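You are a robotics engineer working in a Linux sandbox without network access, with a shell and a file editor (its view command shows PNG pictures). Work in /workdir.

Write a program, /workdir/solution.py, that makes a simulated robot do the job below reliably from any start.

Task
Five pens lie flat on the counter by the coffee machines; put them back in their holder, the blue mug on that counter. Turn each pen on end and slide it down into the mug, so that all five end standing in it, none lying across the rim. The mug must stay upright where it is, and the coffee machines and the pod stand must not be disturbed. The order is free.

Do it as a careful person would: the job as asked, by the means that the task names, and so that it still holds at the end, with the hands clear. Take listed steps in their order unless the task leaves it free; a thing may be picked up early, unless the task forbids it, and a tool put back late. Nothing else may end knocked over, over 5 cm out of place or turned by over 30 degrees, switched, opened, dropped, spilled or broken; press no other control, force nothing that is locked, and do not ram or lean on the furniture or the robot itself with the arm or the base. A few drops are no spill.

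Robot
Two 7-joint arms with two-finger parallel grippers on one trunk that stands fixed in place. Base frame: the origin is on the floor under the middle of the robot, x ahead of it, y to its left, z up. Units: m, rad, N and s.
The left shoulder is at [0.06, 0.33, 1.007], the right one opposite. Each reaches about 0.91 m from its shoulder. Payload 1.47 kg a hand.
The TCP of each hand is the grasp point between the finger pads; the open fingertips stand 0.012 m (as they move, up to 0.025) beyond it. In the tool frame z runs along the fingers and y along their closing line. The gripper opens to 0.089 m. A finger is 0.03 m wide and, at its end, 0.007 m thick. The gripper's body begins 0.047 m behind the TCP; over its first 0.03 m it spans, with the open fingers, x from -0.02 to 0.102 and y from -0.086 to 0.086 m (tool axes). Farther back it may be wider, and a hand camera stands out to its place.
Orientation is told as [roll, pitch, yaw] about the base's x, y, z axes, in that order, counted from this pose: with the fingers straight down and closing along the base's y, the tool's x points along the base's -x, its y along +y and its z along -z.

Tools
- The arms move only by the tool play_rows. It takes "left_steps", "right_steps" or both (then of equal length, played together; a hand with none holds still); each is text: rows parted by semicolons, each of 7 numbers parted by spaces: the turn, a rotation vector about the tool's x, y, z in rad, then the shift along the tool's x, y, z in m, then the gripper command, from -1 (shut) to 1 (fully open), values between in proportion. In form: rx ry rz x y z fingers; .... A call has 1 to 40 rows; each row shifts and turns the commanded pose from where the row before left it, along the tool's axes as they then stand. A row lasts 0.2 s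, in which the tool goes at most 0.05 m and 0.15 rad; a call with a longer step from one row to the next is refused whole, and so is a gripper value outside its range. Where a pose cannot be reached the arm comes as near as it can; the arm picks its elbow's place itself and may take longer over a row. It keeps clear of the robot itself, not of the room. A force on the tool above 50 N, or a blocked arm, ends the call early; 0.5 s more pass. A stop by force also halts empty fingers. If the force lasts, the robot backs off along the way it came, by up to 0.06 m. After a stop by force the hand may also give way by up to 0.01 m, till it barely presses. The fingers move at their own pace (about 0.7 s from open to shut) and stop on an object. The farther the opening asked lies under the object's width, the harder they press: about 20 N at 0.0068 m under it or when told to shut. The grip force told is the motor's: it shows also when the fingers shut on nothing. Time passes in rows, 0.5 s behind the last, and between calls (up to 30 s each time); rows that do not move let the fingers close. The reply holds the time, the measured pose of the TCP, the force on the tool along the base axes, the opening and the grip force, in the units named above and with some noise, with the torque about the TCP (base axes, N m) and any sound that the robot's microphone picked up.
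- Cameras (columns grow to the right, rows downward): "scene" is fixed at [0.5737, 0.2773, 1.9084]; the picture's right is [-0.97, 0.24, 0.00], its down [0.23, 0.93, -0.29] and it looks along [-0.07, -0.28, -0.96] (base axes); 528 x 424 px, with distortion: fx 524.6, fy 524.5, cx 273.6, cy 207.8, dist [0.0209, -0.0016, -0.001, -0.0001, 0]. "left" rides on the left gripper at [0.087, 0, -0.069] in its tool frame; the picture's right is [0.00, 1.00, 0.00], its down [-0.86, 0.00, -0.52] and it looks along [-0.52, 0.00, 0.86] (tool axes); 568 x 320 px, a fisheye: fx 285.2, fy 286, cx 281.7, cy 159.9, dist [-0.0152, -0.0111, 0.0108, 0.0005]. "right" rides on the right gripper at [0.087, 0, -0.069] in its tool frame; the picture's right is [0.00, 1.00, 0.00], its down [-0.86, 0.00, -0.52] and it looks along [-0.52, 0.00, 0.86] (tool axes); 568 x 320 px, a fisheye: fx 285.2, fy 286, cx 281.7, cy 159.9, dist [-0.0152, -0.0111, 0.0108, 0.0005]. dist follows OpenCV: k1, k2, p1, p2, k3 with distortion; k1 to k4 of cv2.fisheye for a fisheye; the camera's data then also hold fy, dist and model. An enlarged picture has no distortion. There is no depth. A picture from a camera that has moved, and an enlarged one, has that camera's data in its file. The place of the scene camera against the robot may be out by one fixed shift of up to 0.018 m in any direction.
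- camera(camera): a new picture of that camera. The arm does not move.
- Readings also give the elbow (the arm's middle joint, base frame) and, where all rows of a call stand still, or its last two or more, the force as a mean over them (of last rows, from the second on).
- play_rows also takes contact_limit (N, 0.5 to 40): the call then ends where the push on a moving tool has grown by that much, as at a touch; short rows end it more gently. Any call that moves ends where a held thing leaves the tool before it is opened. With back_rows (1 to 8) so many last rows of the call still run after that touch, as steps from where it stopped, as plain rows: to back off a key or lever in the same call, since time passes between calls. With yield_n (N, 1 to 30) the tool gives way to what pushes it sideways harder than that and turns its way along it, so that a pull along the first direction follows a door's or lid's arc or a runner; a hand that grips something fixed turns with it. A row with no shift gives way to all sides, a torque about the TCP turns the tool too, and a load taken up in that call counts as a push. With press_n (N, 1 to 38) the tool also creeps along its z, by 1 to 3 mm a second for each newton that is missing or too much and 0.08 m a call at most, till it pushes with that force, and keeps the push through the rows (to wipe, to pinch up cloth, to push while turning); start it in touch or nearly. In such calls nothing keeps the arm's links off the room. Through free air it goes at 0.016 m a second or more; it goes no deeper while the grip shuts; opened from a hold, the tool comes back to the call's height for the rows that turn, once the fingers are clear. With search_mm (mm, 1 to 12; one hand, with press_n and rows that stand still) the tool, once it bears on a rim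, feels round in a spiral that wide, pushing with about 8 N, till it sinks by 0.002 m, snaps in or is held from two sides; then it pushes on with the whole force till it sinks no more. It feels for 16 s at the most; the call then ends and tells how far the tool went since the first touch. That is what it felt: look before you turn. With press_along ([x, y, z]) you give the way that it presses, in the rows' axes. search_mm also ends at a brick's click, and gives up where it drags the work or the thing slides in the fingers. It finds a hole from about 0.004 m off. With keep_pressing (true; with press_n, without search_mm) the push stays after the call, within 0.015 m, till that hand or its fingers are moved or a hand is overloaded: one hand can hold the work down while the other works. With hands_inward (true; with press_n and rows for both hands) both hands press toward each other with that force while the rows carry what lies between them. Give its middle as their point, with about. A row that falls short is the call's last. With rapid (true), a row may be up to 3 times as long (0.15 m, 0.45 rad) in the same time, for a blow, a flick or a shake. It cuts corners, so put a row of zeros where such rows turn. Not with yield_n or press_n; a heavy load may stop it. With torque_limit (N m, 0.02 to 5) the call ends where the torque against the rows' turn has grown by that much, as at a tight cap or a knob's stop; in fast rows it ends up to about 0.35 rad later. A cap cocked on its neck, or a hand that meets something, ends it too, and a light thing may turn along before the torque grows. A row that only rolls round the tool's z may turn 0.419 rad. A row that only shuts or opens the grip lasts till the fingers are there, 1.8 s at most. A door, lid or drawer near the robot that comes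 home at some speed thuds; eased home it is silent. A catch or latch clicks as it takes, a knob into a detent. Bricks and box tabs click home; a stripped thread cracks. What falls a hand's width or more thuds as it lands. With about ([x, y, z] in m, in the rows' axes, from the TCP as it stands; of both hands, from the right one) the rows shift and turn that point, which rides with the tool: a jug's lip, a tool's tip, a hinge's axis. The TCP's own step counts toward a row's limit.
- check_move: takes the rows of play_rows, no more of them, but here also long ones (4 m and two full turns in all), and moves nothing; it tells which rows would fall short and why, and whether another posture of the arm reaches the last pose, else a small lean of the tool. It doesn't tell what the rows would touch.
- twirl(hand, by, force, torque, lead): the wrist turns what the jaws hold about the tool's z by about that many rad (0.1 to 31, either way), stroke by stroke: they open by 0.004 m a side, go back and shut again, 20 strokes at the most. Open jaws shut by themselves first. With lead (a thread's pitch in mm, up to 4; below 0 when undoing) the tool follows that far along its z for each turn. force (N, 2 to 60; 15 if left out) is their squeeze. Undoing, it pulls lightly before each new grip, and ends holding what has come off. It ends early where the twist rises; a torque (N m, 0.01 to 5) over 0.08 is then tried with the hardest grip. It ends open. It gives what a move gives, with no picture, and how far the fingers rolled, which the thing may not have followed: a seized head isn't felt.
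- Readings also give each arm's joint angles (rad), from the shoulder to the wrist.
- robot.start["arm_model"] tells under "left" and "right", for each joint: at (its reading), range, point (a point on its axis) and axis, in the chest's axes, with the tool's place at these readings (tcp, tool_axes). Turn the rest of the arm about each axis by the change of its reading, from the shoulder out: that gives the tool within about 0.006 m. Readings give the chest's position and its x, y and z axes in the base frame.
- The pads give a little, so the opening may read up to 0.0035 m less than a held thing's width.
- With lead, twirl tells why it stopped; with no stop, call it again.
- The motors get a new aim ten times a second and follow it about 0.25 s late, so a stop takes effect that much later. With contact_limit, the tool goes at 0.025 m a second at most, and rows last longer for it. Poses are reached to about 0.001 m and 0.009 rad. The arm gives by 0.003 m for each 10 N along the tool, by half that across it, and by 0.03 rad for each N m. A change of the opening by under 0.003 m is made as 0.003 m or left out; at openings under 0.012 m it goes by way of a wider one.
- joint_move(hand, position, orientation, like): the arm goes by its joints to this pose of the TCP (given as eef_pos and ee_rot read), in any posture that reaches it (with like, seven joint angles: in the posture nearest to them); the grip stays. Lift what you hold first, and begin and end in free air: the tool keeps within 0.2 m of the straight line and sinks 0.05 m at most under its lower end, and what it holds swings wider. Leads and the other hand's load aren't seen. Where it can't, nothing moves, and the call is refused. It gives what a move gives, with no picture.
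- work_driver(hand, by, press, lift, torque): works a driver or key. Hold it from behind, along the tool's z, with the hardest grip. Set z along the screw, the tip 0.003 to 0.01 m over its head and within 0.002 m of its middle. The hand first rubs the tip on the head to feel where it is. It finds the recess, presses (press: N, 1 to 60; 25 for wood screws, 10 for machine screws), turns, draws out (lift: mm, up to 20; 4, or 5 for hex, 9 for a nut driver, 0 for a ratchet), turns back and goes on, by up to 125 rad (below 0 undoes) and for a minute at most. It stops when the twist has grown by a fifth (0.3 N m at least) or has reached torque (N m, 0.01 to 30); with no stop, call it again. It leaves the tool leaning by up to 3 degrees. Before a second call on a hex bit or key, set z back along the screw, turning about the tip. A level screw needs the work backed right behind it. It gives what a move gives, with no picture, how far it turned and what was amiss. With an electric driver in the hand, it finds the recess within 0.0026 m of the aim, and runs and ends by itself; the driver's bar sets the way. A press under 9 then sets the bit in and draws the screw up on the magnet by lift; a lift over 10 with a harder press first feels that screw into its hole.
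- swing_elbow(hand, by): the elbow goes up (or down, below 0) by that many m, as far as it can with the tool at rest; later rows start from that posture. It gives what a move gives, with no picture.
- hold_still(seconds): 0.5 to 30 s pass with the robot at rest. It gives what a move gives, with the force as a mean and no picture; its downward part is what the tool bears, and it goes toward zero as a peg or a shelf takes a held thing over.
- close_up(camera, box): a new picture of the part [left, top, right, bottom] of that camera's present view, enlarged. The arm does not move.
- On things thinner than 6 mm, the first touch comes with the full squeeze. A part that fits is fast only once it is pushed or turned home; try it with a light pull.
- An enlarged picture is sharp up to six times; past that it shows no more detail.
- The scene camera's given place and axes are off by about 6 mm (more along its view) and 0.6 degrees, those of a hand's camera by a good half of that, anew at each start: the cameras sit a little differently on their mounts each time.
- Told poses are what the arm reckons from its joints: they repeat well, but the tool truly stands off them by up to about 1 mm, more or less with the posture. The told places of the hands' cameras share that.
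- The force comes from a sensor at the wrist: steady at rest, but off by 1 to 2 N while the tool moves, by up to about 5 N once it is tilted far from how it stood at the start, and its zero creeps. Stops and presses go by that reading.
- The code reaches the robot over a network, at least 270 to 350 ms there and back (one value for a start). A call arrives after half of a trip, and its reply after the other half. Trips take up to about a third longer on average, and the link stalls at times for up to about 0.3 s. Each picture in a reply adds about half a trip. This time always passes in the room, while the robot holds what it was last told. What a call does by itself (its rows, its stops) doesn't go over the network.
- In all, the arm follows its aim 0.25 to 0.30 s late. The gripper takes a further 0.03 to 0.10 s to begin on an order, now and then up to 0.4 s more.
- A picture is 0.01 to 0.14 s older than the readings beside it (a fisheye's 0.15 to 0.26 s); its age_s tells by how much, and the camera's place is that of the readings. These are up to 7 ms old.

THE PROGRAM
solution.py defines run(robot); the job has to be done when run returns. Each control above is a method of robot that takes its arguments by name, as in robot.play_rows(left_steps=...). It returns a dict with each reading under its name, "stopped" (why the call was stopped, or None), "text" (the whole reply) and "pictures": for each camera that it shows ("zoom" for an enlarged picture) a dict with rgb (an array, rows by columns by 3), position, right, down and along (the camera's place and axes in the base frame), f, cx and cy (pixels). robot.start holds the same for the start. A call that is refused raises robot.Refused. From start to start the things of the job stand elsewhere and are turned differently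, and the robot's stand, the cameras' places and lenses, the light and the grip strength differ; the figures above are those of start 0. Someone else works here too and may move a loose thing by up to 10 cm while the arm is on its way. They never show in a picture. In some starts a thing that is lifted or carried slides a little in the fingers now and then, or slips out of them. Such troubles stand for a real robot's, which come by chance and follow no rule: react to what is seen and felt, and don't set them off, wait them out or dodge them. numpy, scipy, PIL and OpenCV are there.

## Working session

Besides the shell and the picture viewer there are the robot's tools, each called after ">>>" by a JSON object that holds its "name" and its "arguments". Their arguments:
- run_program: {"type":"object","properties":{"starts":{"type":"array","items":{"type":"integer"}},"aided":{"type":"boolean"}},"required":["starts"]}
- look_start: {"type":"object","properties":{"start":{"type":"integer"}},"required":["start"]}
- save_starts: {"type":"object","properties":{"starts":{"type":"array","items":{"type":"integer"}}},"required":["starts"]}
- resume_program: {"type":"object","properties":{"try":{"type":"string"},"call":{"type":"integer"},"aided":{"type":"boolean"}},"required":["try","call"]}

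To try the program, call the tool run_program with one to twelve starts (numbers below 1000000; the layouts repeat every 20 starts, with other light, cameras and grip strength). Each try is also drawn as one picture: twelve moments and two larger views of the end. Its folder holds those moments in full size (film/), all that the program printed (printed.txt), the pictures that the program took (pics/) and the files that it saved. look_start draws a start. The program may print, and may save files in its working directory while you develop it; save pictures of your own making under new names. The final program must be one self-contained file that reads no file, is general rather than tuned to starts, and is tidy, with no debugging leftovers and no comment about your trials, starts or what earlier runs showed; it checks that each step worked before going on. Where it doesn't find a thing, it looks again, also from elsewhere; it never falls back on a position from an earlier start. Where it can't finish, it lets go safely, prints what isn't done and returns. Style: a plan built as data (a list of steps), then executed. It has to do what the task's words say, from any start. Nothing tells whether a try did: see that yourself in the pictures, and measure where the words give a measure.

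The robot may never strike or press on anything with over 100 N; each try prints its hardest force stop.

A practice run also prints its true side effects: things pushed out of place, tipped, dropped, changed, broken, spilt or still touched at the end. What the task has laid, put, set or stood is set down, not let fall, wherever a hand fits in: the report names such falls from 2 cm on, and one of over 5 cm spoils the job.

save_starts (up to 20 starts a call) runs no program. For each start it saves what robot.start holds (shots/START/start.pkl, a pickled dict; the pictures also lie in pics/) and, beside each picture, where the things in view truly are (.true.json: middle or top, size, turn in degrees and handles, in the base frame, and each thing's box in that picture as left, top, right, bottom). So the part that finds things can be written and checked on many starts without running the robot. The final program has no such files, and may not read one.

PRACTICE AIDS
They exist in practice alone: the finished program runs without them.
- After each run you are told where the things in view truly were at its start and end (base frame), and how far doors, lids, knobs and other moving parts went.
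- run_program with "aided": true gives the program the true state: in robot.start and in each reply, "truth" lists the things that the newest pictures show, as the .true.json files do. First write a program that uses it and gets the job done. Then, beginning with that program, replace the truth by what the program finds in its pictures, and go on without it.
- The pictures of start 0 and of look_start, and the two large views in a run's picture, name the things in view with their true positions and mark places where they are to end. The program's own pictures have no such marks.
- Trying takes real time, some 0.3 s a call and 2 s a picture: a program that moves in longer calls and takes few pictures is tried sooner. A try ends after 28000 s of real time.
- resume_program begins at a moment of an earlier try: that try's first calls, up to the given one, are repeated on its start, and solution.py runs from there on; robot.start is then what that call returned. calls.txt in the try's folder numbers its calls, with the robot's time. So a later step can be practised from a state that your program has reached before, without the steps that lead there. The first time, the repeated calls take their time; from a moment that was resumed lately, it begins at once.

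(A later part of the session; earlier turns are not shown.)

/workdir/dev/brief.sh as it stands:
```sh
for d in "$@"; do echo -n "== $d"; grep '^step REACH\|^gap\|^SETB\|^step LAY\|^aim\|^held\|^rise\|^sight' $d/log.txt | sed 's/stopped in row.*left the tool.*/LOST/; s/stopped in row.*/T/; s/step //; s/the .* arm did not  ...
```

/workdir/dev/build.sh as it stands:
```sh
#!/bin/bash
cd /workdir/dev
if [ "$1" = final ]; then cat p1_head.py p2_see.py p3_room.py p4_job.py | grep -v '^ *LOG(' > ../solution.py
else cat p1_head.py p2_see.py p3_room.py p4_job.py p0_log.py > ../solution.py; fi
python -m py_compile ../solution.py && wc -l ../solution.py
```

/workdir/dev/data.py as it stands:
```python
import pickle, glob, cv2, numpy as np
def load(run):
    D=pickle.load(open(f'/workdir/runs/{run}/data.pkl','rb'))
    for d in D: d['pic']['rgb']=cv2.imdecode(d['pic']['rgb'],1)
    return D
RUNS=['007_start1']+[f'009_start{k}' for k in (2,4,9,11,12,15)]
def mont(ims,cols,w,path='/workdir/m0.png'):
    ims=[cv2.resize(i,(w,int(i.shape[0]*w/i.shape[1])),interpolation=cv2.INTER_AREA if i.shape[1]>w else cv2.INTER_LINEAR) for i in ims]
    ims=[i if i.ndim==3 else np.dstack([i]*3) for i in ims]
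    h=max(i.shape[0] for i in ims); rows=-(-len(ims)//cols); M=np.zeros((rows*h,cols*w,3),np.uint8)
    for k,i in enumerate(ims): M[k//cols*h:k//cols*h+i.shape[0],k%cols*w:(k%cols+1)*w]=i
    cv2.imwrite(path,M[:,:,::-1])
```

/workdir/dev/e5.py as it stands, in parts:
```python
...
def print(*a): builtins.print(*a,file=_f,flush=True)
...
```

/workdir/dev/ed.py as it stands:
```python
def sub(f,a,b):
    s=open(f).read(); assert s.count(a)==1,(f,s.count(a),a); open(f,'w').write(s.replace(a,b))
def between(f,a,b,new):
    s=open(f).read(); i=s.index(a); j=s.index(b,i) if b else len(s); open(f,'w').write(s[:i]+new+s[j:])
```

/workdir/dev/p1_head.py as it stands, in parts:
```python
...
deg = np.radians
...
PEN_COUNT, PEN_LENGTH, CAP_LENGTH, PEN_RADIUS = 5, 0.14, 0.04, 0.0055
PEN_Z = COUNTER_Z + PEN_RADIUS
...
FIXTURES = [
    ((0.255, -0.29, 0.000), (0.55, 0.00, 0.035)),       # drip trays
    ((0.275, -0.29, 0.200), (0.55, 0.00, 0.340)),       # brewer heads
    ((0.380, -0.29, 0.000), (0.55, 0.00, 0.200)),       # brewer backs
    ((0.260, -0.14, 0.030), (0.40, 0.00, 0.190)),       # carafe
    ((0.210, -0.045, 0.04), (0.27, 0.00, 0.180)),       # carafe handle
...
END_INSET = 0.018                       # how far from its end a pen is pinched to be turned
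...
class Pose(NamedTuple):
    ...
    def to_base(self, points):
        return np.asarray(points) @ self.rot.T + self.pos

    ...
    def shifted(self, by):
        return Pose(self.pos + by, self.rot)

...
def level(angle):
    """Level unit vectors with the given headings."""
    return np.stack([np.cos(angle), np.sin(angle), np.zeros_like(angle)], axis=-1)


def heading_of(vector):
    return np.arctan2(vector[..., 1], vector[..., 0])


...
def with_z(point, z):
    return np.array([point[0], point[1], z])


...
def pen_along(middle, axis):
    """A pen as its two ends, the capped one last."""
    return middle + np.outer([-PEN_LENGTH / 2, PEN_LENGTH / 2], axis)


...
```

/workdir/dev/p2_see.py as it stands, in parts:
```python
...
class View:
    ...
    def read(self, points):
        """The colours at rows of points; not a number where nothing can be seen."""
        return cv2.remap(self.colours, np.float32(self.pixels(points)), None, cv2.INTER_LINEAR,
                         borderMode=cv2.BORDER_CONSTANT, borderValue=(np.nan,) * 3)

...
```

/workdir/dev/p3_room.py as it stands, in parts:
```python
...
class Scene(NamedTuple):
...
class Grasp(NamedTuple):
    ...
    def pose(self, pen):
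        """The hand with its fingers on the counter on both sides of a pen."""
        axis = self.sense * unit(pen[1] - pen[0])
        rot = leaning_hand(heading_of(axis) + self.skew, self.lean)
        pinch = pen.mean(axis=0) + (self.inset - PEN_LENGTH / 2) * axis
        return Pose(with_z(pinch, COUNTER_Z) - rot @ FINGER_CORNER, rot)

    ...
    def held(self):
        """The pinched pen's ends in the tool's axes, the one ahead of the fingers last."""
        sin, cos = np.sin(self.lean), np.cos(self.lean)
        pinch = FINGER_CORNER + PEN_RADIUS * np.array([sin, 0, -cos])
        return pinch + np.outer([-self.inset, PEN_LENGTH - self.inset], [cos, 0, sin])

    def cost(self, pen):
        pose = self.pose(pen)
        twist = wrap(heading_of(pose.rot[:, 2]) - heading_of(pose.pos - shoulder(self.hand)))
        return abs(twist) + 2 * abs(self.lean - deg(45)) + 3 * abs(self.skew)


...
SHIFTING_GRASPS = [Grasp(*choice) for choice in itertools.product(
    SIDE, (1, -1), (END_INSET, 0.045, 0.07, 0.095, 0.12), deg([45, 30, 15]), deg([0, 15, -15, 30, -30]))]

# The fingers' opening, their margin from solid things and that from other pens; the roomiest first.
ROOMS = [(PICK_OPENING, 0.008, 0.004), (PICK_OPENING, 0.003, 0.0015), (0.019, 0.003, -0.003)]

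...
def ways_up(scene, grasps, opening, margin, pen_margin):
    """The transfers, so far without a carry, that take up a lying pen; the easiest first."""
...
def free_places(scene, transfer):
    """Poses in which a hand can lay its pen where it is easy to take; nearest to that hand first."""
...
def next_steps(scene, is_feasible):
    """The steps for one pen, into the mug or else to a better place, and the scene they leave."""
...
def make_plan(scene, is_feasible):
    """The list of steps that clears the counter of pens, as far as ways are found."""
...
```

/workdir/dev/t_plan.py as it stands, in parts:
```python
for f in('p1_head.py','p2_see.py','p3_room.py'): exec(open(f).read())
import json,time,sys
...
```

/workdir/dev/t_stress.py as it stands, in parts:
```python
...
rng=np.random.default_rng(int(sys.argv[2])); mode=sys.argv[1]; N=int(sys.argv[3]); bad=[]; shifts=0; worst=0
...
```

```bash
cd /workdir/dev
cat > t_why.py <<'EOF'
exec(open('t_stress.py').read().split("rng=")[0])
import collections
for m in('move','drop'):
    C=collections.Counter()
    for s,l in pickle.load(open(f'bad_{m}.pkl','rb')):
        s=Scene(*s)._replace(pens=l,standing=4); key=[len(l)]
        up=list(ways_up(s,SHIFTING_GRASPS,*ROOMS[2])); key.append('up' if up else '-')
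        key.append('place' if any(next(free_places(s,t),None) for t in up) else '-')
        s0=s._replace(standing=0); key.append('empty-ok' if next_steps(s0,feas)[0] else '-')
        wr=within_reach; within_reach=lambda *a:True; key.append('reach' if next_steps(s,feas)[0] else '-'); within_reach=wr
        F=FIXTURES[:]; FIXTURES[:]=F[:1]; key.append('fixt' if next_steps(s,feas)[0] else '-'); FIXTURES[:]=F
        C[tuple(key)]+=1
    print(m); [print('  ',v,k) for k,v in C.most_common()]
EOF
python t_why.py
```

```text
move
   14 (1, '-', '-', '-', '-', '-')
   6 (1, '-', '-', 'empty-ok', '-', '-')
   3 (1, 'up', 'place', '-', '-', 'fixt')
   2 (2, '-', '-', '-', '-', '-')
   1 (3, '-', '-', 'empty-ok', '-', '-')
   1 (1, 'up', 'place', 'empty-ok', '-', 'fixt')
drop
   11 (1, '-', '-', '-', '-', '-')
   5 (1, '-', '-', '-', '-', 'fixt')
   4 (1, '-', '-', 'empty-ok', 'reach', '-')
   3 (1, '-', '-', 'empty-ok', '-', '-')
   2 (1, '-', '-', '-', 'reach', '-')
   1 (1, 'up', 'place', 'empty-ok', 'reach', 'fixt')
   1 (1, '-', '-', '-', 'reach', 'fixt')
   1 (2, '-', '-', '-', '-', '-')
   1 (1, '-', '-', 'empty-ok', 'reach', 'fixt')
```

```bash
cd /workdir/dev
python - <<'EOF'
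from ed import *
sub('p3_room.py','SIDE, (1, -1), (END_INSET, 0.045, 0.07, 0.095, 0.12), deg([45, 30, 15]), deg([0, 15, -15, 30, -30]))]','SIDE, (1, -1), np.linspace(0.01, 0.13, 7), deg([45, 55, 30, 15]), deg([0, 15, -15, 30, -30, 45, -45]))]')
sub('p3_room.py','(0.019, 0.003, -0.003)]','(0.019, 0.003, -0.003), (0.04, 0.003, 0)]')
sub('p3_room.py','+ 3 * abs(self.skew)','+ 3 * abs(self.skew) + 3 * abs(self.inset - PEN_LENGTH / 2)')
sub('p3_room.py','the roomiest first.','the best first.')
sub('t_stress.py',"        else:\n","""        elif mode=='slip':
            plan=PL.get(k) or PL.setdefault(k,make_plan(s,feas)); j=[j for j,a in enumerate(plan) if a.action=='reach']; j=j[rng.integers(len(j))]
            t=plan[j].subject; st=plan[j-1].subject.standing if j else 0; rest=[x for x in (plan[j-1].subject.pens if j else s.pens) if not np.allclose(x,t.pen)]
            e=t.grasp.pose(t.pen).shifted(t.lift[1]*rng.random()).to_base(t.grasp.held()); h=heading_of(e[1]-e[0])
            q=pen_along(with_z(e.mean(0)+level(h)*rng.uniform(-.03,.005)+level(h+1.57)*rng.normal(0,.01),PEN_Z),level(h+deg(rng.normal(0,8))))
        else:
""")
sub('t_stress.py',"bad=[];","bad=[]; PL={};")
EOF
python t_plan.py | grep 'SHIFT\|S-\|L[0-9]' | sed 's/.*|\(.*|.*\)/\1/' | tr '\n' ';'; echo
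(python t_stress.py move 1 400 &  python t_stress.py slip 1 400; wait); grep -h 'MOVED' ../runs/00[89]*/log.txt | cut -c1-260 | head
```

```text
 r y-0.11 | l y0.17 S-15 ; r y-0.16 | l y0.12 S-30 ; l y0.13 | l y0.07 L50 ; SHIFT l y0.07 in90 S-30 | l y0.17 ; r y-0.11 | l y0.17 S-15 ; SHIFT l y0.07 in90 S-15 | l y0.17 ; r y-0.16 | l y0.12 S-30 ; r y-0.16 | l y0.12 S-15 ; SHIFT l y0.12 in30 S-30 | l y0.22 ; SHIFT l y0.17 in90 S-15 | l y0.23 ; r y-0.16 | l y0.12 S-15 ; SHIFT l y0.12 in90 S-30 | l y0.22 ; SHIFT l y0.17 in110 S-30 | l y0.27 ;
slip 0 of 400 shifts 90 worst 0.6s
move 18 of 400 shifts 124 worst 2.5s
MOVED low [('blu', 0.724, 0.0, 0.985, -95.0, 167), ('blu', 0.706, 0.018, 0.958, 66.0, 0), ('bla', 0.707, 0.008, 0.977, -72.0, 147), ('red', 0.705, -0.025, 0.985, -95.0, 169), ('blu', 0.676, 0.017, 0.985, 70.0, 11), ('bla', 0.665, -0.262, 0.915, -105.0, 90)]
MOVED low [('blu', 0.64, -0.054, 0.985, -101.0, 168), ('blu', 0.623, -0.038, 0.958, 61.0, 0), ('bla', 0.619, -0.028, 0.986, -101.0, 169), ('red', 0.701, 0.129, 0.915, -72.0, 90), ('blu', 0.575, -0.208, 0.915, -90.0, 90), ('bla', 0.575, -0.268, 0.915, -90.0, 90
```

```bash
cd /workdir/dev
python - <<'EOF'
from ed import *
sub('p3_room.py','SIDE, (1, -1), np.linspace(0.01, 0.13, 7), deg([45, 55, 30, 15]), deg([0, 15, -15, 30, -30, 45, -45]))]','SIDE, (1, -1), (0.01, 0.03, 0.05, 0.07, 0.095, 0.12, 0.13),\n    deg([45, 55, 30, 15]), deg([0, 15, -15, 30, -30, 45, -45]))]')
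EOF
python t_plan.py | grep 'SHIFT' | sed 's/.*|\(.*|.*\)/\1/' | tr '\n' ';'; ./build.sh
```

```text
 SHIFT l y0.07 in95 S-30 | l y0.17 ; SHIFT l y0.07 in95 S-15 | l y0.17 ; SHIFT l y0.12 in30 S-30 | l y0.22 ; SHIFT l y0.17 in95 S-15 | l y0.23 ; SHIFT l y0.12 in120 S-15 | l y0.22 ; SHIFT l y0.17 in120 S-15 | l y0.27 ;978 ../solution.py
```

>>> {"name": "run_program", "arguments": {"starts": [41,42,43,46,50,51,52,54]}}

```text
start 41: the program ran to its end; ended at 323 s after 124 calls; force stops 0; side effects: none; picture: runs/012_start41/film.png
truly, at the start (base frame, m): blue pen middle [0.735, 0.24, 0.915], turned 90.0 degrees; blue mug middle [0.73, -0.019, 0.958], turned -131.0 degrees; black pen middle [0.735, 0.18, 0.915], turned 90.0 degrees; red pen middle [0.735, 0.12, 0.915], turned 90.0 degrees; blue pen middle [0.625, -0.158, 0.915], turned -90.0 degrees; black pen middle [0.625, -0.218, 0.915], turned -90.0 degrees; dishwasher cancel key middle [0.524, 0.064, 0.826], slid to -0.0 (shut 0.0, open 0.002)
truly, at the end (base frame, m): blue pen middle [0.763, -0.004, 0.982], turned -95.0 degrees; blue mug middle [0.73, -0.019, 0.958], turned -131.0 degrees; black pen middle [0.753, -0.013, 0.984], turned -93.0 degrees; red pen middle [0.755, -0.024, 0.982], turned -95.0 degrees; blue pen middle [0.758, 0.005, 0.98], turned 94.0 degrees; black pen middle [0.763, -0.016, 0.984], turned 94.0 degrees; dishwasher cancel key middle [0.524, 0.064, 0.826], slid to -0.0 (shut 0.0, open 0.002)
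truly, parts that move: dishwasher cancel key slides from 0 (shut) to 2 (open) mm: -0 at the start, -0 to -0 on the way, -0 at the end; carafe brewer lid turns from 0 (shut) to 75 (open) degrees: -0 at the start, -0 to -0 on the way, -0 at the end; carafe brewer sixteen oz key slides from 0 (shut) to 2 (open) mm: -0 at the start, -0 to -0 on the way, -0 at the end; carafe brewer twelve oz key slides from 0 (shut) to 2 (open) mm: -0 at the start, -0 to -0 on the way, -0 at the end; carafe brewer twenty-two oz key slides from 0 (shut) to 2 (open) mm: -0 at the start, -0 to -0 on the way, -0 at the end; pod brewer six oz key slides from 0 (shut) to 2 (open) mm: -0 at the start, -0 to -0 on the way, -0 at the end; pod brewer lid turns from 0 (shut) to 75 (open) degrees: -0 at the start, -0 to -0 on the way, -0 at the end; pod brewer eight oz key slides from 0 (shut) to 2 (open) mm: -0 at the start, -0 to -0 on the way, -0 at the end
All pens stand in the mug.

start 42: the program ran to its end; ended at 318 s after 124 calls; force stops 0; side effects: none; picture: runs/012_start42/film.png
truly, at the start (base frame, m): blue pen middle [0.685, 0.29, 0.915], turned 90.0 degrees; blue mug middle [0.608, 0.07, 0.958], turned -178.0 degrees; black pen middle [0.685, 0.23, 0.915], turned 90.0 degrees; red pen middle [0.685, 0.17, 0.915], turned 90.0 degrees; blue pen middle [0.575, -0.108, 0.915], turned -90.0 degrees; black pen middle [0.575, -0.168, 0.915], turned -90.0 degrees; dishwasher start key middle [0.474, 0.044, 0.826], slid to -0.0 (shut 0.0, open 0.002); dishwasher cancel key middle [0.474, 0.114, 0.826], slid to -0.0 (shut 0.0, open 0.002)
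truly, at the end (base frame, m): blue pen middle [0.651, 0.071, 0.984], turned -92.0 degrees; blue mug middle [0.608, 0.07, 0.958], turned -178.0 degrees; black pen middle [0.648, 0.059, 0.984], turned -91.0 degrees; red pen middle [0.638, 0.053, 0.981], turned -97.0 degrees; blue pen middle [0.637, 0.085, 0.98], turned 114.0 degrees; black pen middle [0.635, 0.074, 0.976], turned 98.0 degrees; dishwasher cancel key middle [0.474, 0.114, 0.826], slid to -0.0 (shut 0.0, open 0.002); dishwasher start key middle [0.474, 0.044, 0.826], slid to -0.0 (shut 0.0, open 0.002); glass carafe middle [0.838, 0.299, 1.008], turned 155.0 degrees; morning roast coffee pod middle [0.848, -0.077, 1.208], turned -148.0 degrees; morning roast coffee pod middle [0.848, -0.077, 1.147], turned -149.0 degrees
truly, parts that move: dishwasher start key slides from 0 (shut) to 2 (open) mm: -0 at the start, -0 to -0 on the way, -0 at the end; dishwasher cancel key slides from 0 (shut) to 2 (open) mm: -0 at the start, -0 to -0 on the way, -0 at the end; carafe brewer lid turns from 0 (shut) to 75 (open) degrees: -0 at the start, -0 to -0 on the way, -0 at the end; carafe brewer sixteen oz key slides from 0 (shut) to 2 (open) mm: -0 at the start, -0 to -0 on the way, -0 at the end; carafe brewer twelve oz key slides from 0 (shut) to 2 (open) mm: -0 at the start, -0 to -0 on the way, -0 at the end; carafe brewer twenty-two oz key slides from 0 (shut) to 2 (open) mm: -0 at the start, -0 to -0 on the way, -0 at the end; pod brewer six oz key slides from 0 (shut) to 2 (open) mm: -0 at the start, -0 to -0 on the way, -0 at the end; pod brewer lid turns from 0 (shut) to 75 (open) degrees: -0 at the start, -0 to -0 on the way, -0 at the end
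All pens stand in the mug.

start 43: the program ran to its end; ended at 309 s after 128 calls; force stops 0; side effects: none; picture: runs/012_start43/film.png
truly, at the start (base frame, m): blue pen middle [0.685, 0.24, 0.915], turned 90.0 degrees; blue mug middle [0.589, 0.013, 0.958], turned 72.0 degrees; black pen middle [0.685, 0.18, 0.915], turned 90.0 degrees; red pen middle [0.685, 0.12, 0.915], turned 90.0 degrees; blue pen middle [0.575, -0.158, 0.915], turned -90.0 degrees; black pen middle [0.575, -0.218, 0.915], turned -90.0 degrees; dishwasher start key middle [0.474, -0.006, 0.826], slid to -0.0 (shut 0.0, open 0.002); dishwasher cancel key middle [0.474, 0.064, 0.826], slid to -0.0 (shut 0.0, open 0.002)
truly, at the end (base frame, m): blue pen middle [0.601, 0.002, 0.979], turned -118.0 degrees; blue mug middle [0.589, 0.013, 0.958], turned 72.0 degrees; black pen middle [0.595, -0.009, 0.983], turned -99.0 degrees; red pen middle [0.593, -0.025, 0.982], turned -131.0 degrees; blue pen middle [0.591, 0.008, 0.977], turned 102.0 degrees; black pen middle [0.603, -0.017, 0.983], turned 98.0 degrees; morning roast coffee pod middle [0.848, -0.127, 1.208], turned -148.0 degrees; morning roast coffee pod middle [0.848, -0.127, 1.147], turned -149.0 degrees; dishwasher cancel key middle [0.474, 0.064, 0.826], slid to -0.0 (shut 0.0, open 0.002); glass carafe middle [0.838, 0.249, 1.008], turned 155.0 degrees; decaf coffee pod middle [0.889, -0.193, 1.208], turned 32.0 degrees
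truly, parts that move: dishwasher start key slides from 0 (shut) to 2 (open) mm: -0 at the start, -0 to -0 on the way, -0 at the end; dishwasher cancel key slides from 0 (shut) to 2 (open) mm: -0 at the start, -0 to -0 on the way, -0 at the end; carafe brewer lid turns from 0 (shut) to 75 (open) degrees: -0 at the start, -0 to -0 on the way, -0 at the end; carafe brewer sixteen oz key slides from 0 (shut) to 2 (open) mm: -0 at the start, -0 to -0 on the way, -0 at the end; carafe brewer twelve oz key slides from 0 (shut) to 2 (open) mm: -0 at the start, -0 to -0 on the way, -0 at the end; carafe brewer twenty-two oz key slides from 0 (shut) to 2 (open) mm: -0 at the start, -0 to -0 on the way, -0 at the end; pod brewer six oz key slides from 0 (shut) to 2 (open) mm: -0 at the start, -0 to -0 on the way, -0 at the end; pod brewer lid turns from 0 (shut) to 75 (open) degrees: -0 at the start, -0 to -0 on the way, -0 at the end
All pens stand in the mug.

start 46: the program ran to its end; ended at 401 s after 162 calls; force stops 0; side effects: none; picture: runs/012_start46/film.png
truly, at the start (base frame, m): blue pen middle [0.735, 0.19, 0.915], turned 90.0 degrees; blue mug middle [0.614, -0.024, 0.958], turned -108.0 degrees; black pen middle [0.735, 0.13, 0.915], turned 90.0 degrees; red pen middle [0.735, 0.07, 0.915], turned 90.0 degrees; blue pen middle [0.625, -0.208, 0.915], turned -90.0 degrees; black pen middle [0.625, -0.268, 0.915], turned -90.0 degrees
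truly, at the end (base frame, m): blue pen middle [0.628, -0.014, 0.976], turned -106.0 degrees; blue mug middle [0.614, -0.024, 0.958], turned -108.0 degrees; black pen middle [0.628, -0.003, 0.979], turned -95.0 degrees; red pen middle [0.629, -0.027, 0.982], turned 33.0 degrees; blue pen middle [0.64, -0.01, 0.981], turned 90.0 degrees; black pen middle [0.642, 0.003, 0.983], turned 96.0 degrees; dishwasher start key middle [0.524, -0.056, 0.826], slid to -0.0 (shut 0.0, open 0.002)
truly, parts that move: dishwasher start key slides from 0 (shut) to 2 (open) mm: -0 at the start, -0 to -0 on the way, -0 at the end; dishwasher cancel key slides from 0 (shut) to 2 (open) mm: -0 at the start, -0 to -0 on the way, -0 at the end; pod carousel rack turns from 0 (shut) to 360 (open) degrees: -0 at the start, -0 to -0 on the way, -0 at the end; pod brewer ten oz key slides from 0 (shut) to 2 (open) mm: -0 at the start, -0 to -0 on the way, -0 at the end; pod brewer lid turns from 0 (shut) to 75 (open) degrees: -0 at the start, -0 to -0 on the way, -0 at the end; pod brewer eight oz key slides from 0 (shut) to 2 (open) mm: -0 at the start, -0 to -0 on the way, -0 at the end; pod brewer six oz key slides from 0 (shut) to 2 (open) mm: -0 at the start, -0 to -0 on the way, -0 at the end; carafe brewer lid turns from 0 (shut) to 75 (open) degrees: -0 at the start, -0 to -0 on the way, -0 at the end
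Setback: the fingers shut on no pen.
All pens stand in the mug.

start 50: the program ran to its end; ended at 450 s after 190 calls; force stops 0; side effects: none; picture: runs/012_start50/film.png
truly, at the start (base frame, m): blue pen middle [0.685, 0.24, 0.915], turned 90.0 degrees; blue mug middle [0.6, -0.002, 0.958], turned -21.0 degrees; black pen middle [0.685, 0.18, 0.915], turned 90.0 degrees; red pen middle [0.685, 0.12, 0.915], turned 90.0 degrees; blue pen middle [0.575, -0.158, 0.915], turned -90.0 degrees; black pen middle [0.575, -0.218, 0.915], turned -90.0 degrees
truly, at the end (base frame, m): blue pen middle [0.594, -0.017, 0.985], turned -103.0 degrees; blue mug middle [0.6, -0.002, 0.958], turned -21.0 degrees; black pen middle [0.601, -0.008, 0.982], turned -79.0 degrees; red pen middle [0.585, -0.014, 0.986], turned -47.0 degrees; blue pen middle [0.591, 0.008, 0.976], turned 84.0 degrees; black pen middle [0.593, 0.021, 0.98], turned 88.0 degrees; morning roast coffee pod middle [0.848, -0.127, 1.208], turned -148.0 degrees; morning roast coffee pod middle [0.848, -0.127, 1.147], turned -149.0 degrees; dishwasher cancel key middle [0.474, 0.064, 0.826], slid to -0.0 (shut 0.0, open 0.002); glass carafe middle [0.838, 0.249, 1.008], turned 155.0 degrees; decaf coffee pod middle [0.889, -0.193, 1.208], turned 32.0 degrees
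truly, parts that move: dishwasher cancel key slides from 0 (shut) to 2 (open) mm: -0 at the start, -0 to -0 on the way, -0 at the end; carafe brewer lid turns from 0 (shut) to 75 (open) degrees: -0 at the start, -0 to -0 on the way, -0 at the end; carafe brewer sixteen oz key slides from 0 (shut) to 2 (open) mm: -0 at the start, -0 to -0 on the way, -0 at the end; carafe brewer twelve oz key slides from 0 (shut) to 2 (open) mm: -0 at the start, -0 to -0 on the way, -0 at the end; carafe brewer twenty-two oz key slides from 0 (shut) to 2 (open) mm: -0 at the start, -0 to -0 on the way, -0 at the end; pod brewer six oz key slides from 0 (shut) to 2 (open) mm: -0 at the start, -0 to -0 on the way, -0 at the end; pod brewer lid turns from 0 (shut) to 75 (open) degrees: -0 at the start, -0 to -0 on the way, -0 at the end; pod brewer eight oz key slides from 0 (shut) to 2 (open) mm: -0 at the start, -0 to -0 on the way, -0 at the end
Setback: the left arm did not get there (stopped in row 5 (left hand): the held thing left the tool; the commanded pose is now the measured one).
Setback: the right arm did not get there (stopped in row 33 (right hand): the held thing left the tool; the commanded pose is now the measured one).
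Setback: the right arm did not get there (stopped in row 13 (right hand): the held thing left the tool; the commanded pose is now the measured one).
All pens stand in the mug.

start 51: the program ran to its end; ended at 311 s after 128 calls; force stops 0; side effects: none; picture: runs/012_start51/film.png
truly, at the start (base frame, m): blue pen middle [0.685, 0.24, 0.915], turned 90.0 degrees; blue mug middle [0.634, 0.0, 0.958], turned -90.0 degrees; black pen middle [0.685, 0.18, 0.915], turned 90.0 degrees; red pen middle [0.685, 0.12, 0.915], turned 90.0 degrees; blue pen middle [0.575, -0.158, 0.915], turned -90.0 degrees; black pen middle [0.575, -0.218, 0.915], turned -90.0 degrees; dishwasher cancel key middle [0.474, 0.064, 0.826], slid to -0.0 (shut 0.0, open 0.002)
truly, at the end (base frame, m): blue pen middle [0.655, 0.007, 0.984], turned -99.0 degrees; blue mug middle [0.634, 0.0, 0.958], turned -90.0 degrees; black pen middle [0.641, 0.027, 0.976], turned -85.0 degrees; red pen middle [0.635, -0.005, 0.984], turned -96.0 degrees; blue pen middle [0.643, 0.041, 0.982], turned 99.0 degrees; black pen middle [0.651, 0.021, 0.98], turned 90.0 degrees; morning roast coffee pod middle [0.848, -0.127, 1.208], turned -148.0 degrees; morning roast coffee pod middle [0.848, -0.127, 1.147], turned -149.0 degrees; dishwasher cancel key middle [0.474, 0.064, 0.826], slid to -0.0 (shut 0.0, open 0.002); glass carafe middle [0.838, 0.249, 1.008], turned 155.0 degrees; decaf coffee pod middle [0.889, -0.193, 1.208], turned 32.0 degrees
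truly, parts that move: dishwasher cancel key slides from 0 (shut) to 2 (open) mm: -0 at the start, -0 to -0 on the way, -0 at the end; carafe brewer lid turns from 0 (shut) to 75 (open) degrees: -0 at the start, -0 to -0 on the way, -0 at the end; carafe brewer sixteen oz key slides from 0 (shut) to 2 (open) mm: -0 at the start, -0 to -0 on the way, -0 at the end; carafe brewer twelve oz key slides from 0 (shut) to 2 (open) mm: -0 at the start, -0 to -0 on the way, -0 at the end; carafe brewer twenty-two oz key slides from 0 (shut) to 2 (open) mm: -0 at the start, -0 to -0 on the way, -0 at the end; pod brewer six oz key slides from 0 (shut) to 2 (open) mm: -0 at the start, -0 to -0 on the way, -0 at the end; pod brewer lid turns from 0 (shut) to 75 (open) degrees: -0 at the start, -0 to -0 on the way, -0 at the end; pod brewer eight oz key slides from 0 (shut) to 2 (open) mm: -0 at the start, -0 to -0 on the way, -0 at the end
All pens stand in the mug.

start 52: the program ran to its end; ended at 320 s after 124 calls; force stops 0; side effects: none; picture: runs/012_start52/film.png
truly, at the start (base frame, m): blue pen middle [0.685, 0.19, 0.915], turned 90.0 degrees; blue mug middle [0.697, -0.061, 0.958], turned 89.0 degrees; black pen middle [0.685, 0.13, 0.915], turned 90.0 degrees; red pen middle [0.685, 0.07, 0.915], turned 90.0 degrees; blue pen middle [0.575, -0.208, 0.915], turned -90.0 degrees; black pen middle [0.575, -0.268, 0.915], turned -90.0 degrees; dishwasher start key middle [0.474, -0.056, 0.826], slid to -0.0 (shut 0.0, open 0.002)
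truly, at the end (base frame, m): blue pen middle [0.716, -0.086, 0.981], turned -96.0 degrees; blue mug middle [0.697, -0.061, 0.958], turned 89.0 degrees; black pen middle [0.7, -0.075, 0.981], turned -100.0 degrees; red pen middle [0.705, -0.092, 0.977], turned -113.0 degrees; blue pen middle [0.71, -0.068, 0.98], turned 84.0 degrees; black pen middle [0.72, -0.073, 0.983], turned 82.0 degrees; morning roast coffee pod middle [0.848, -0.176, 1.208], turned -148.0 degrees; morning roast coffee pod middle [0.848, -0.176, 1.147], turned -149.0 degrees; dishwasher start key middle [0.474, -0.056, 0.826], slid to -0.0 (shut 0.0, open 0.002); decaf coffee pod middle [0.889, -0.242, 1.208], turned 32.0 degrees; vanilla coffee pod middle [0.848, -0.176, 1.024], turned -148.0 degrees
truly, parts that move: dishwasher start key slides from 0 (shut) to 2 (open) mm: -0 at the start, -0 to -0 on the way, -0 at the end; dishwasher cancel key slides from 0 (shut) to 2 (open) mm: -0 at the start, -0 to -0 on the way, -0 at the end; pod carousel rack turns from 0 (shut) to 360 (open) degrees: -0 at the start, -0 to -0 on the way, -0 at the end; pod brewer ten oz key slides from 0 (shut) to 2 (open) mm: -0 at the start, -0 to -0 on the way, -0 at the end; pod brewer lid turns from 0 (shut) to 75 (open) degrees: -0 at the start, -0 to -0 on the way, -0 at the end; pod brewer eight oz key slides from 0 (shut) to 2 (open) mm: -0 at the start, -0 to -0 on the way, -0 at the end; carafe brewer lid turns from 0 (shut) to 75 (open) degrees: -0 at the start, -0 to -0 on the way, -0 at the end; carafe brewer sixteen oz key slides from 0 (shut) to 2 (open) mm: -0 at the start, -0 to -0 on the way, -0 at the end
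All pens stand in the mug.

start 54: the program ran to its end; ended at 317 s after 124 calls; force stops 0; side effects: none; picture: runs/012_start54/film.png
truly, at the start (base frame, m): blue pen middle [0.685, 0.19, 0.915], turned 90.0 degrees; blue mug middle [0.682, -0.065, 0.958], turned -177.0 degrees; black pen middle [0.685, 0.13, 0.915], turned 90.0 degrees; red pen middle [0.685, 0.07, 0.915], turned 90.0 degrees; blue pen middle [0.575, -0.208, 0.915], turned -90.0 degrees; black pen middle [0.575, -0.268, 0.915], turned -90.0 degrees; dishwasher cancel key middle [0.474, 0.014, 0.826], slid to -0.0 (shut 0.0, open 0.002)
truly, at the end (base frame, m): blue pen middle [0.723, -0.065, 0.982], turned -97.0 degrees; blue mug middle [0.682, -0.065, 0.958], turned -177.0 degrees; black pen middle [0.704, -0.075, 0.976], turned -98.0 degrees; red pen middle [0.702, -0.09, 0.983], turned -98.0 degrees; blue pen middle [0.714, -0.06, 0.983], turned 83.0 degrees; black pen middle [0.724, -0.051, 0.985], turned 89.0 degrees; morning roast coffee pod middle [0.848, -0.177, 1.208], turned -148.0 degrees; morning roast coffee pod middle [0.848, -0.177, 1.147], turned -149.0 degrees; dishwasher start key middle [0.474, -0.056, 0.826], slid to -0.0 (shut 0.0, open 0.002); decaf coffee pod middle [0.889, -0.243, 1.208], turned 32.0 degrees; vanilla coffee pod middle [0.848, -0.177, 1.024], turned -148.0 degrees
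truly, parts that move: dishwasher cancel key slides from 0 (shut) to 2 (open) mm: -0 at the start, -0 to -0 on the way, -0 at the end; dishwasher start key slides from 0 (shut) to 2 (open) mm: -0 at the start, -0 to -0 on the way, -0 at the end; pod carousel rack turns from 0 (shut) to 360 (open) degrees: -0 at the start, -0 to -0 on the way, -0 at the end; pod brewer ten oz key slides from 0 (shut) to 2 (open) mm: -0 at the start, -0 to -0 on the way, -0 at the end; pod brewer lid turns from 0 (shut) to 75 (open) degrees: -0 at the start, -0 to -0 on the way, -0 at the end; pod brewer eight oz key slides from 0 (shut) to 2 (open) mm: -0 at the start, -0 to -0 on the way, -0 at the end; pod brewer six oz key slides from 0 (shut) to 2 (open) mm: -0 at the start, -0 to -0 on the way, -0 at the end; carafe brewer lid turns from 0 (shut) to 75 (open) degrees: -0 at the start, -0 to -0 on the way, -0 at the end
All pens stand in the mug.
```

```bash
cd /workdir/runs; bash /workdir/dev/brief.sh 012_start{46,50}; for d in 012_start{43,51,42}; do bash /workdir/dev/brief.sh $d | tail -1; done; grep -h 'read.*left the tool' 012*/log.txt | cut -c1-50; n=$(grep -n 'shut on no pen' 012_start46/log.txt | cut -d: -f1); sed -n "$((n-14)),$((n))p" 012_start46/log.txt | sed 's/: the force.*//' | cut -c1-150
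```

```text
== 012_start46
r-1  L45 S0 [0.626,-0.271, s0.92 s0.88 r0.0 h0.97/0,-2 a[1.0,0.5, g2
r-1  L45 S0 [0.625,-0.209, s0.91 s0.96 r0.1 h1.01/-2,-3 a[1.0,0.5, g0
l1  L45 S0 [0.733,0.1885, s0.92 s0.80 r0.0 h0.93/-4,0 a[0.5,1.5, g4
l1  L45 S0 [0.736,0.1295, s0.97 s0.82 r0.0 h0.95/-1,5 a[0.0,1.0, g3
l1 0.095 L45 S-30 [0.733,0.069, s0.97 r0.2 | SETBACK the fingers shut on no pen
r1 0.070 L45 S-15 [0.6948,0.1459, s0.95 r0.8 r0.2 | LAY
r1  L45 S0 [0.684,-0.194, s0.95 s0.93 r0.1 h0.97/-9,-3 a[1.0,1.0, g-1
== 012_start50
l1  L45 S0 [0.6861,0.2405, s0.94 s0.71 r0.0 | SETBACK  (LOST
r-1  L45 S0 [0.574,-0.2145, s0.94 s0.90 r0.0 | SETBACK  (LOST
l1  L45 S0 [0.686,0.1815, s0.99 s0.71 r0.1 h0.91/-2,0 a[0.0,-2.5, g1
l1  L40 S0 [0.6841,0.2399, s0.94 s0.69 r0.0 h0.88/1,1 a[1.0,-3.0, g3
r-1  L45 S0 [0.5722,-0.146, s0.93 s0.97 r0.1 | SETBACK  (LOST
r-1  L45 S0 [0.6387,-0.1429, s0.91 s0.91 r0.1 h1.01/-5,-2 a[0.5,-3.0, g1
r-1  L45 S0 [0.5959,-0.2298, s0.96 s0.94 r-0.1 h0.97/-2,5 a[-0.5,-4.0, g2
l1  L45 S-30 [0.687,0.121, s0.97 s0.94 r2.2 r0.0 h0.91/0,0 a[0.5,-3.0, g5
l1  L45 S-30 [0.6881,0.1225, s0.98 s0.95 r1.4 r0.1 h0.92/-6,2 a[-2.0,-1.5, g0
l1  L45 S-15 [0.685,0.123, s0.95 s0.93 r0.9 r-0.1 h0.93/-5,6 a[-2.0,-1.0, g-0
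l1  L45 S-15 [0.684,0.171, s0.95 s0.91 r0.6 h0.95/0,3 a[0.0,-3.5, g2
read 43.400 left [0.6253, 0.2397, 0.9791] [-0.06, 
read 91.500 right [0.6441, -0.1502, 1.1776] [1.99,
read 251.400 right [0.5784, -0.1398, 1.0598] [-0.5
mug [0.6335, -0.0085, 0.0] 0.408
finds ([0.618, -0.007, 0.0] [0.62, -0.008, 0.0] None) ((0.920 0.736 0.069 -1) (0.510 0.580 -0.336 -88) (0.430 0.587 -0.014 93) (0.430 0.817 0.253 4) (
scene [0.574, 0.256, 0.91] [0.619, -0.0075, 0.0] 252.000 1 4
step REACH left 1 0.095 45 -30 [0.733, 0.069, 0.9155] [0.0, 0.0, 0.025] 0.028 [0.7022, 0.166, 0.968]
read 265.100 left [0.6752, 0.0722, 1.1085] [0.61, 0.15, -0.24, 1.81, 0.3, 0.43, -0.36] 0.028 [-0.1, -0.2, -0.1] None
look left [0.6752, 0.0722, 1.1085] [2.6455, -0.716, 1.0942] 0.028
sight 0.966 [1.0026, 1.6021, 0.9973, 0.3804]
read 267.100 left [0.7532, 0.0729, 1.1114] [0.49, 0.41, -0.2, 1.44, 0.43, 0.55, -0.48] 0.028 [-0.5, -0.4, 0.7] None
read 274.500 left [0.751, 0.0735, 0.9501] [0.41, 0.55, -0.03, 1.67, 0.66, 0.19, -0.75] 0.028 [-0.4, 0.1, 0.3] None
step PINCH
read 276.800 left [0.7507, 0.0737, 0.9383] [0.39, 0.56, -0.01, 1.67, 0.68, 0.16, -0.77] 0.028 [-0.2, 0.3, 1.1] stopped in row 7 (left hand)
read 277.900 left [0.7507, 0.0739, 0.9392] [0.39, 0.56, -0.01, 1.67, 0.68, 0.17, -0.77] 0.028 [-0.1, 0.1, 0.0] None
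read 279.300 left [0.7507, 0.0739, 0.9394] [0.39, 0.56, -0.01, 1.67, 0.68, 0.17, -0.77] 0.000 [-0.2, 0.1, 0.0] None
rise 0.200 1.199
SETBACK the fingers shut on no pen
```

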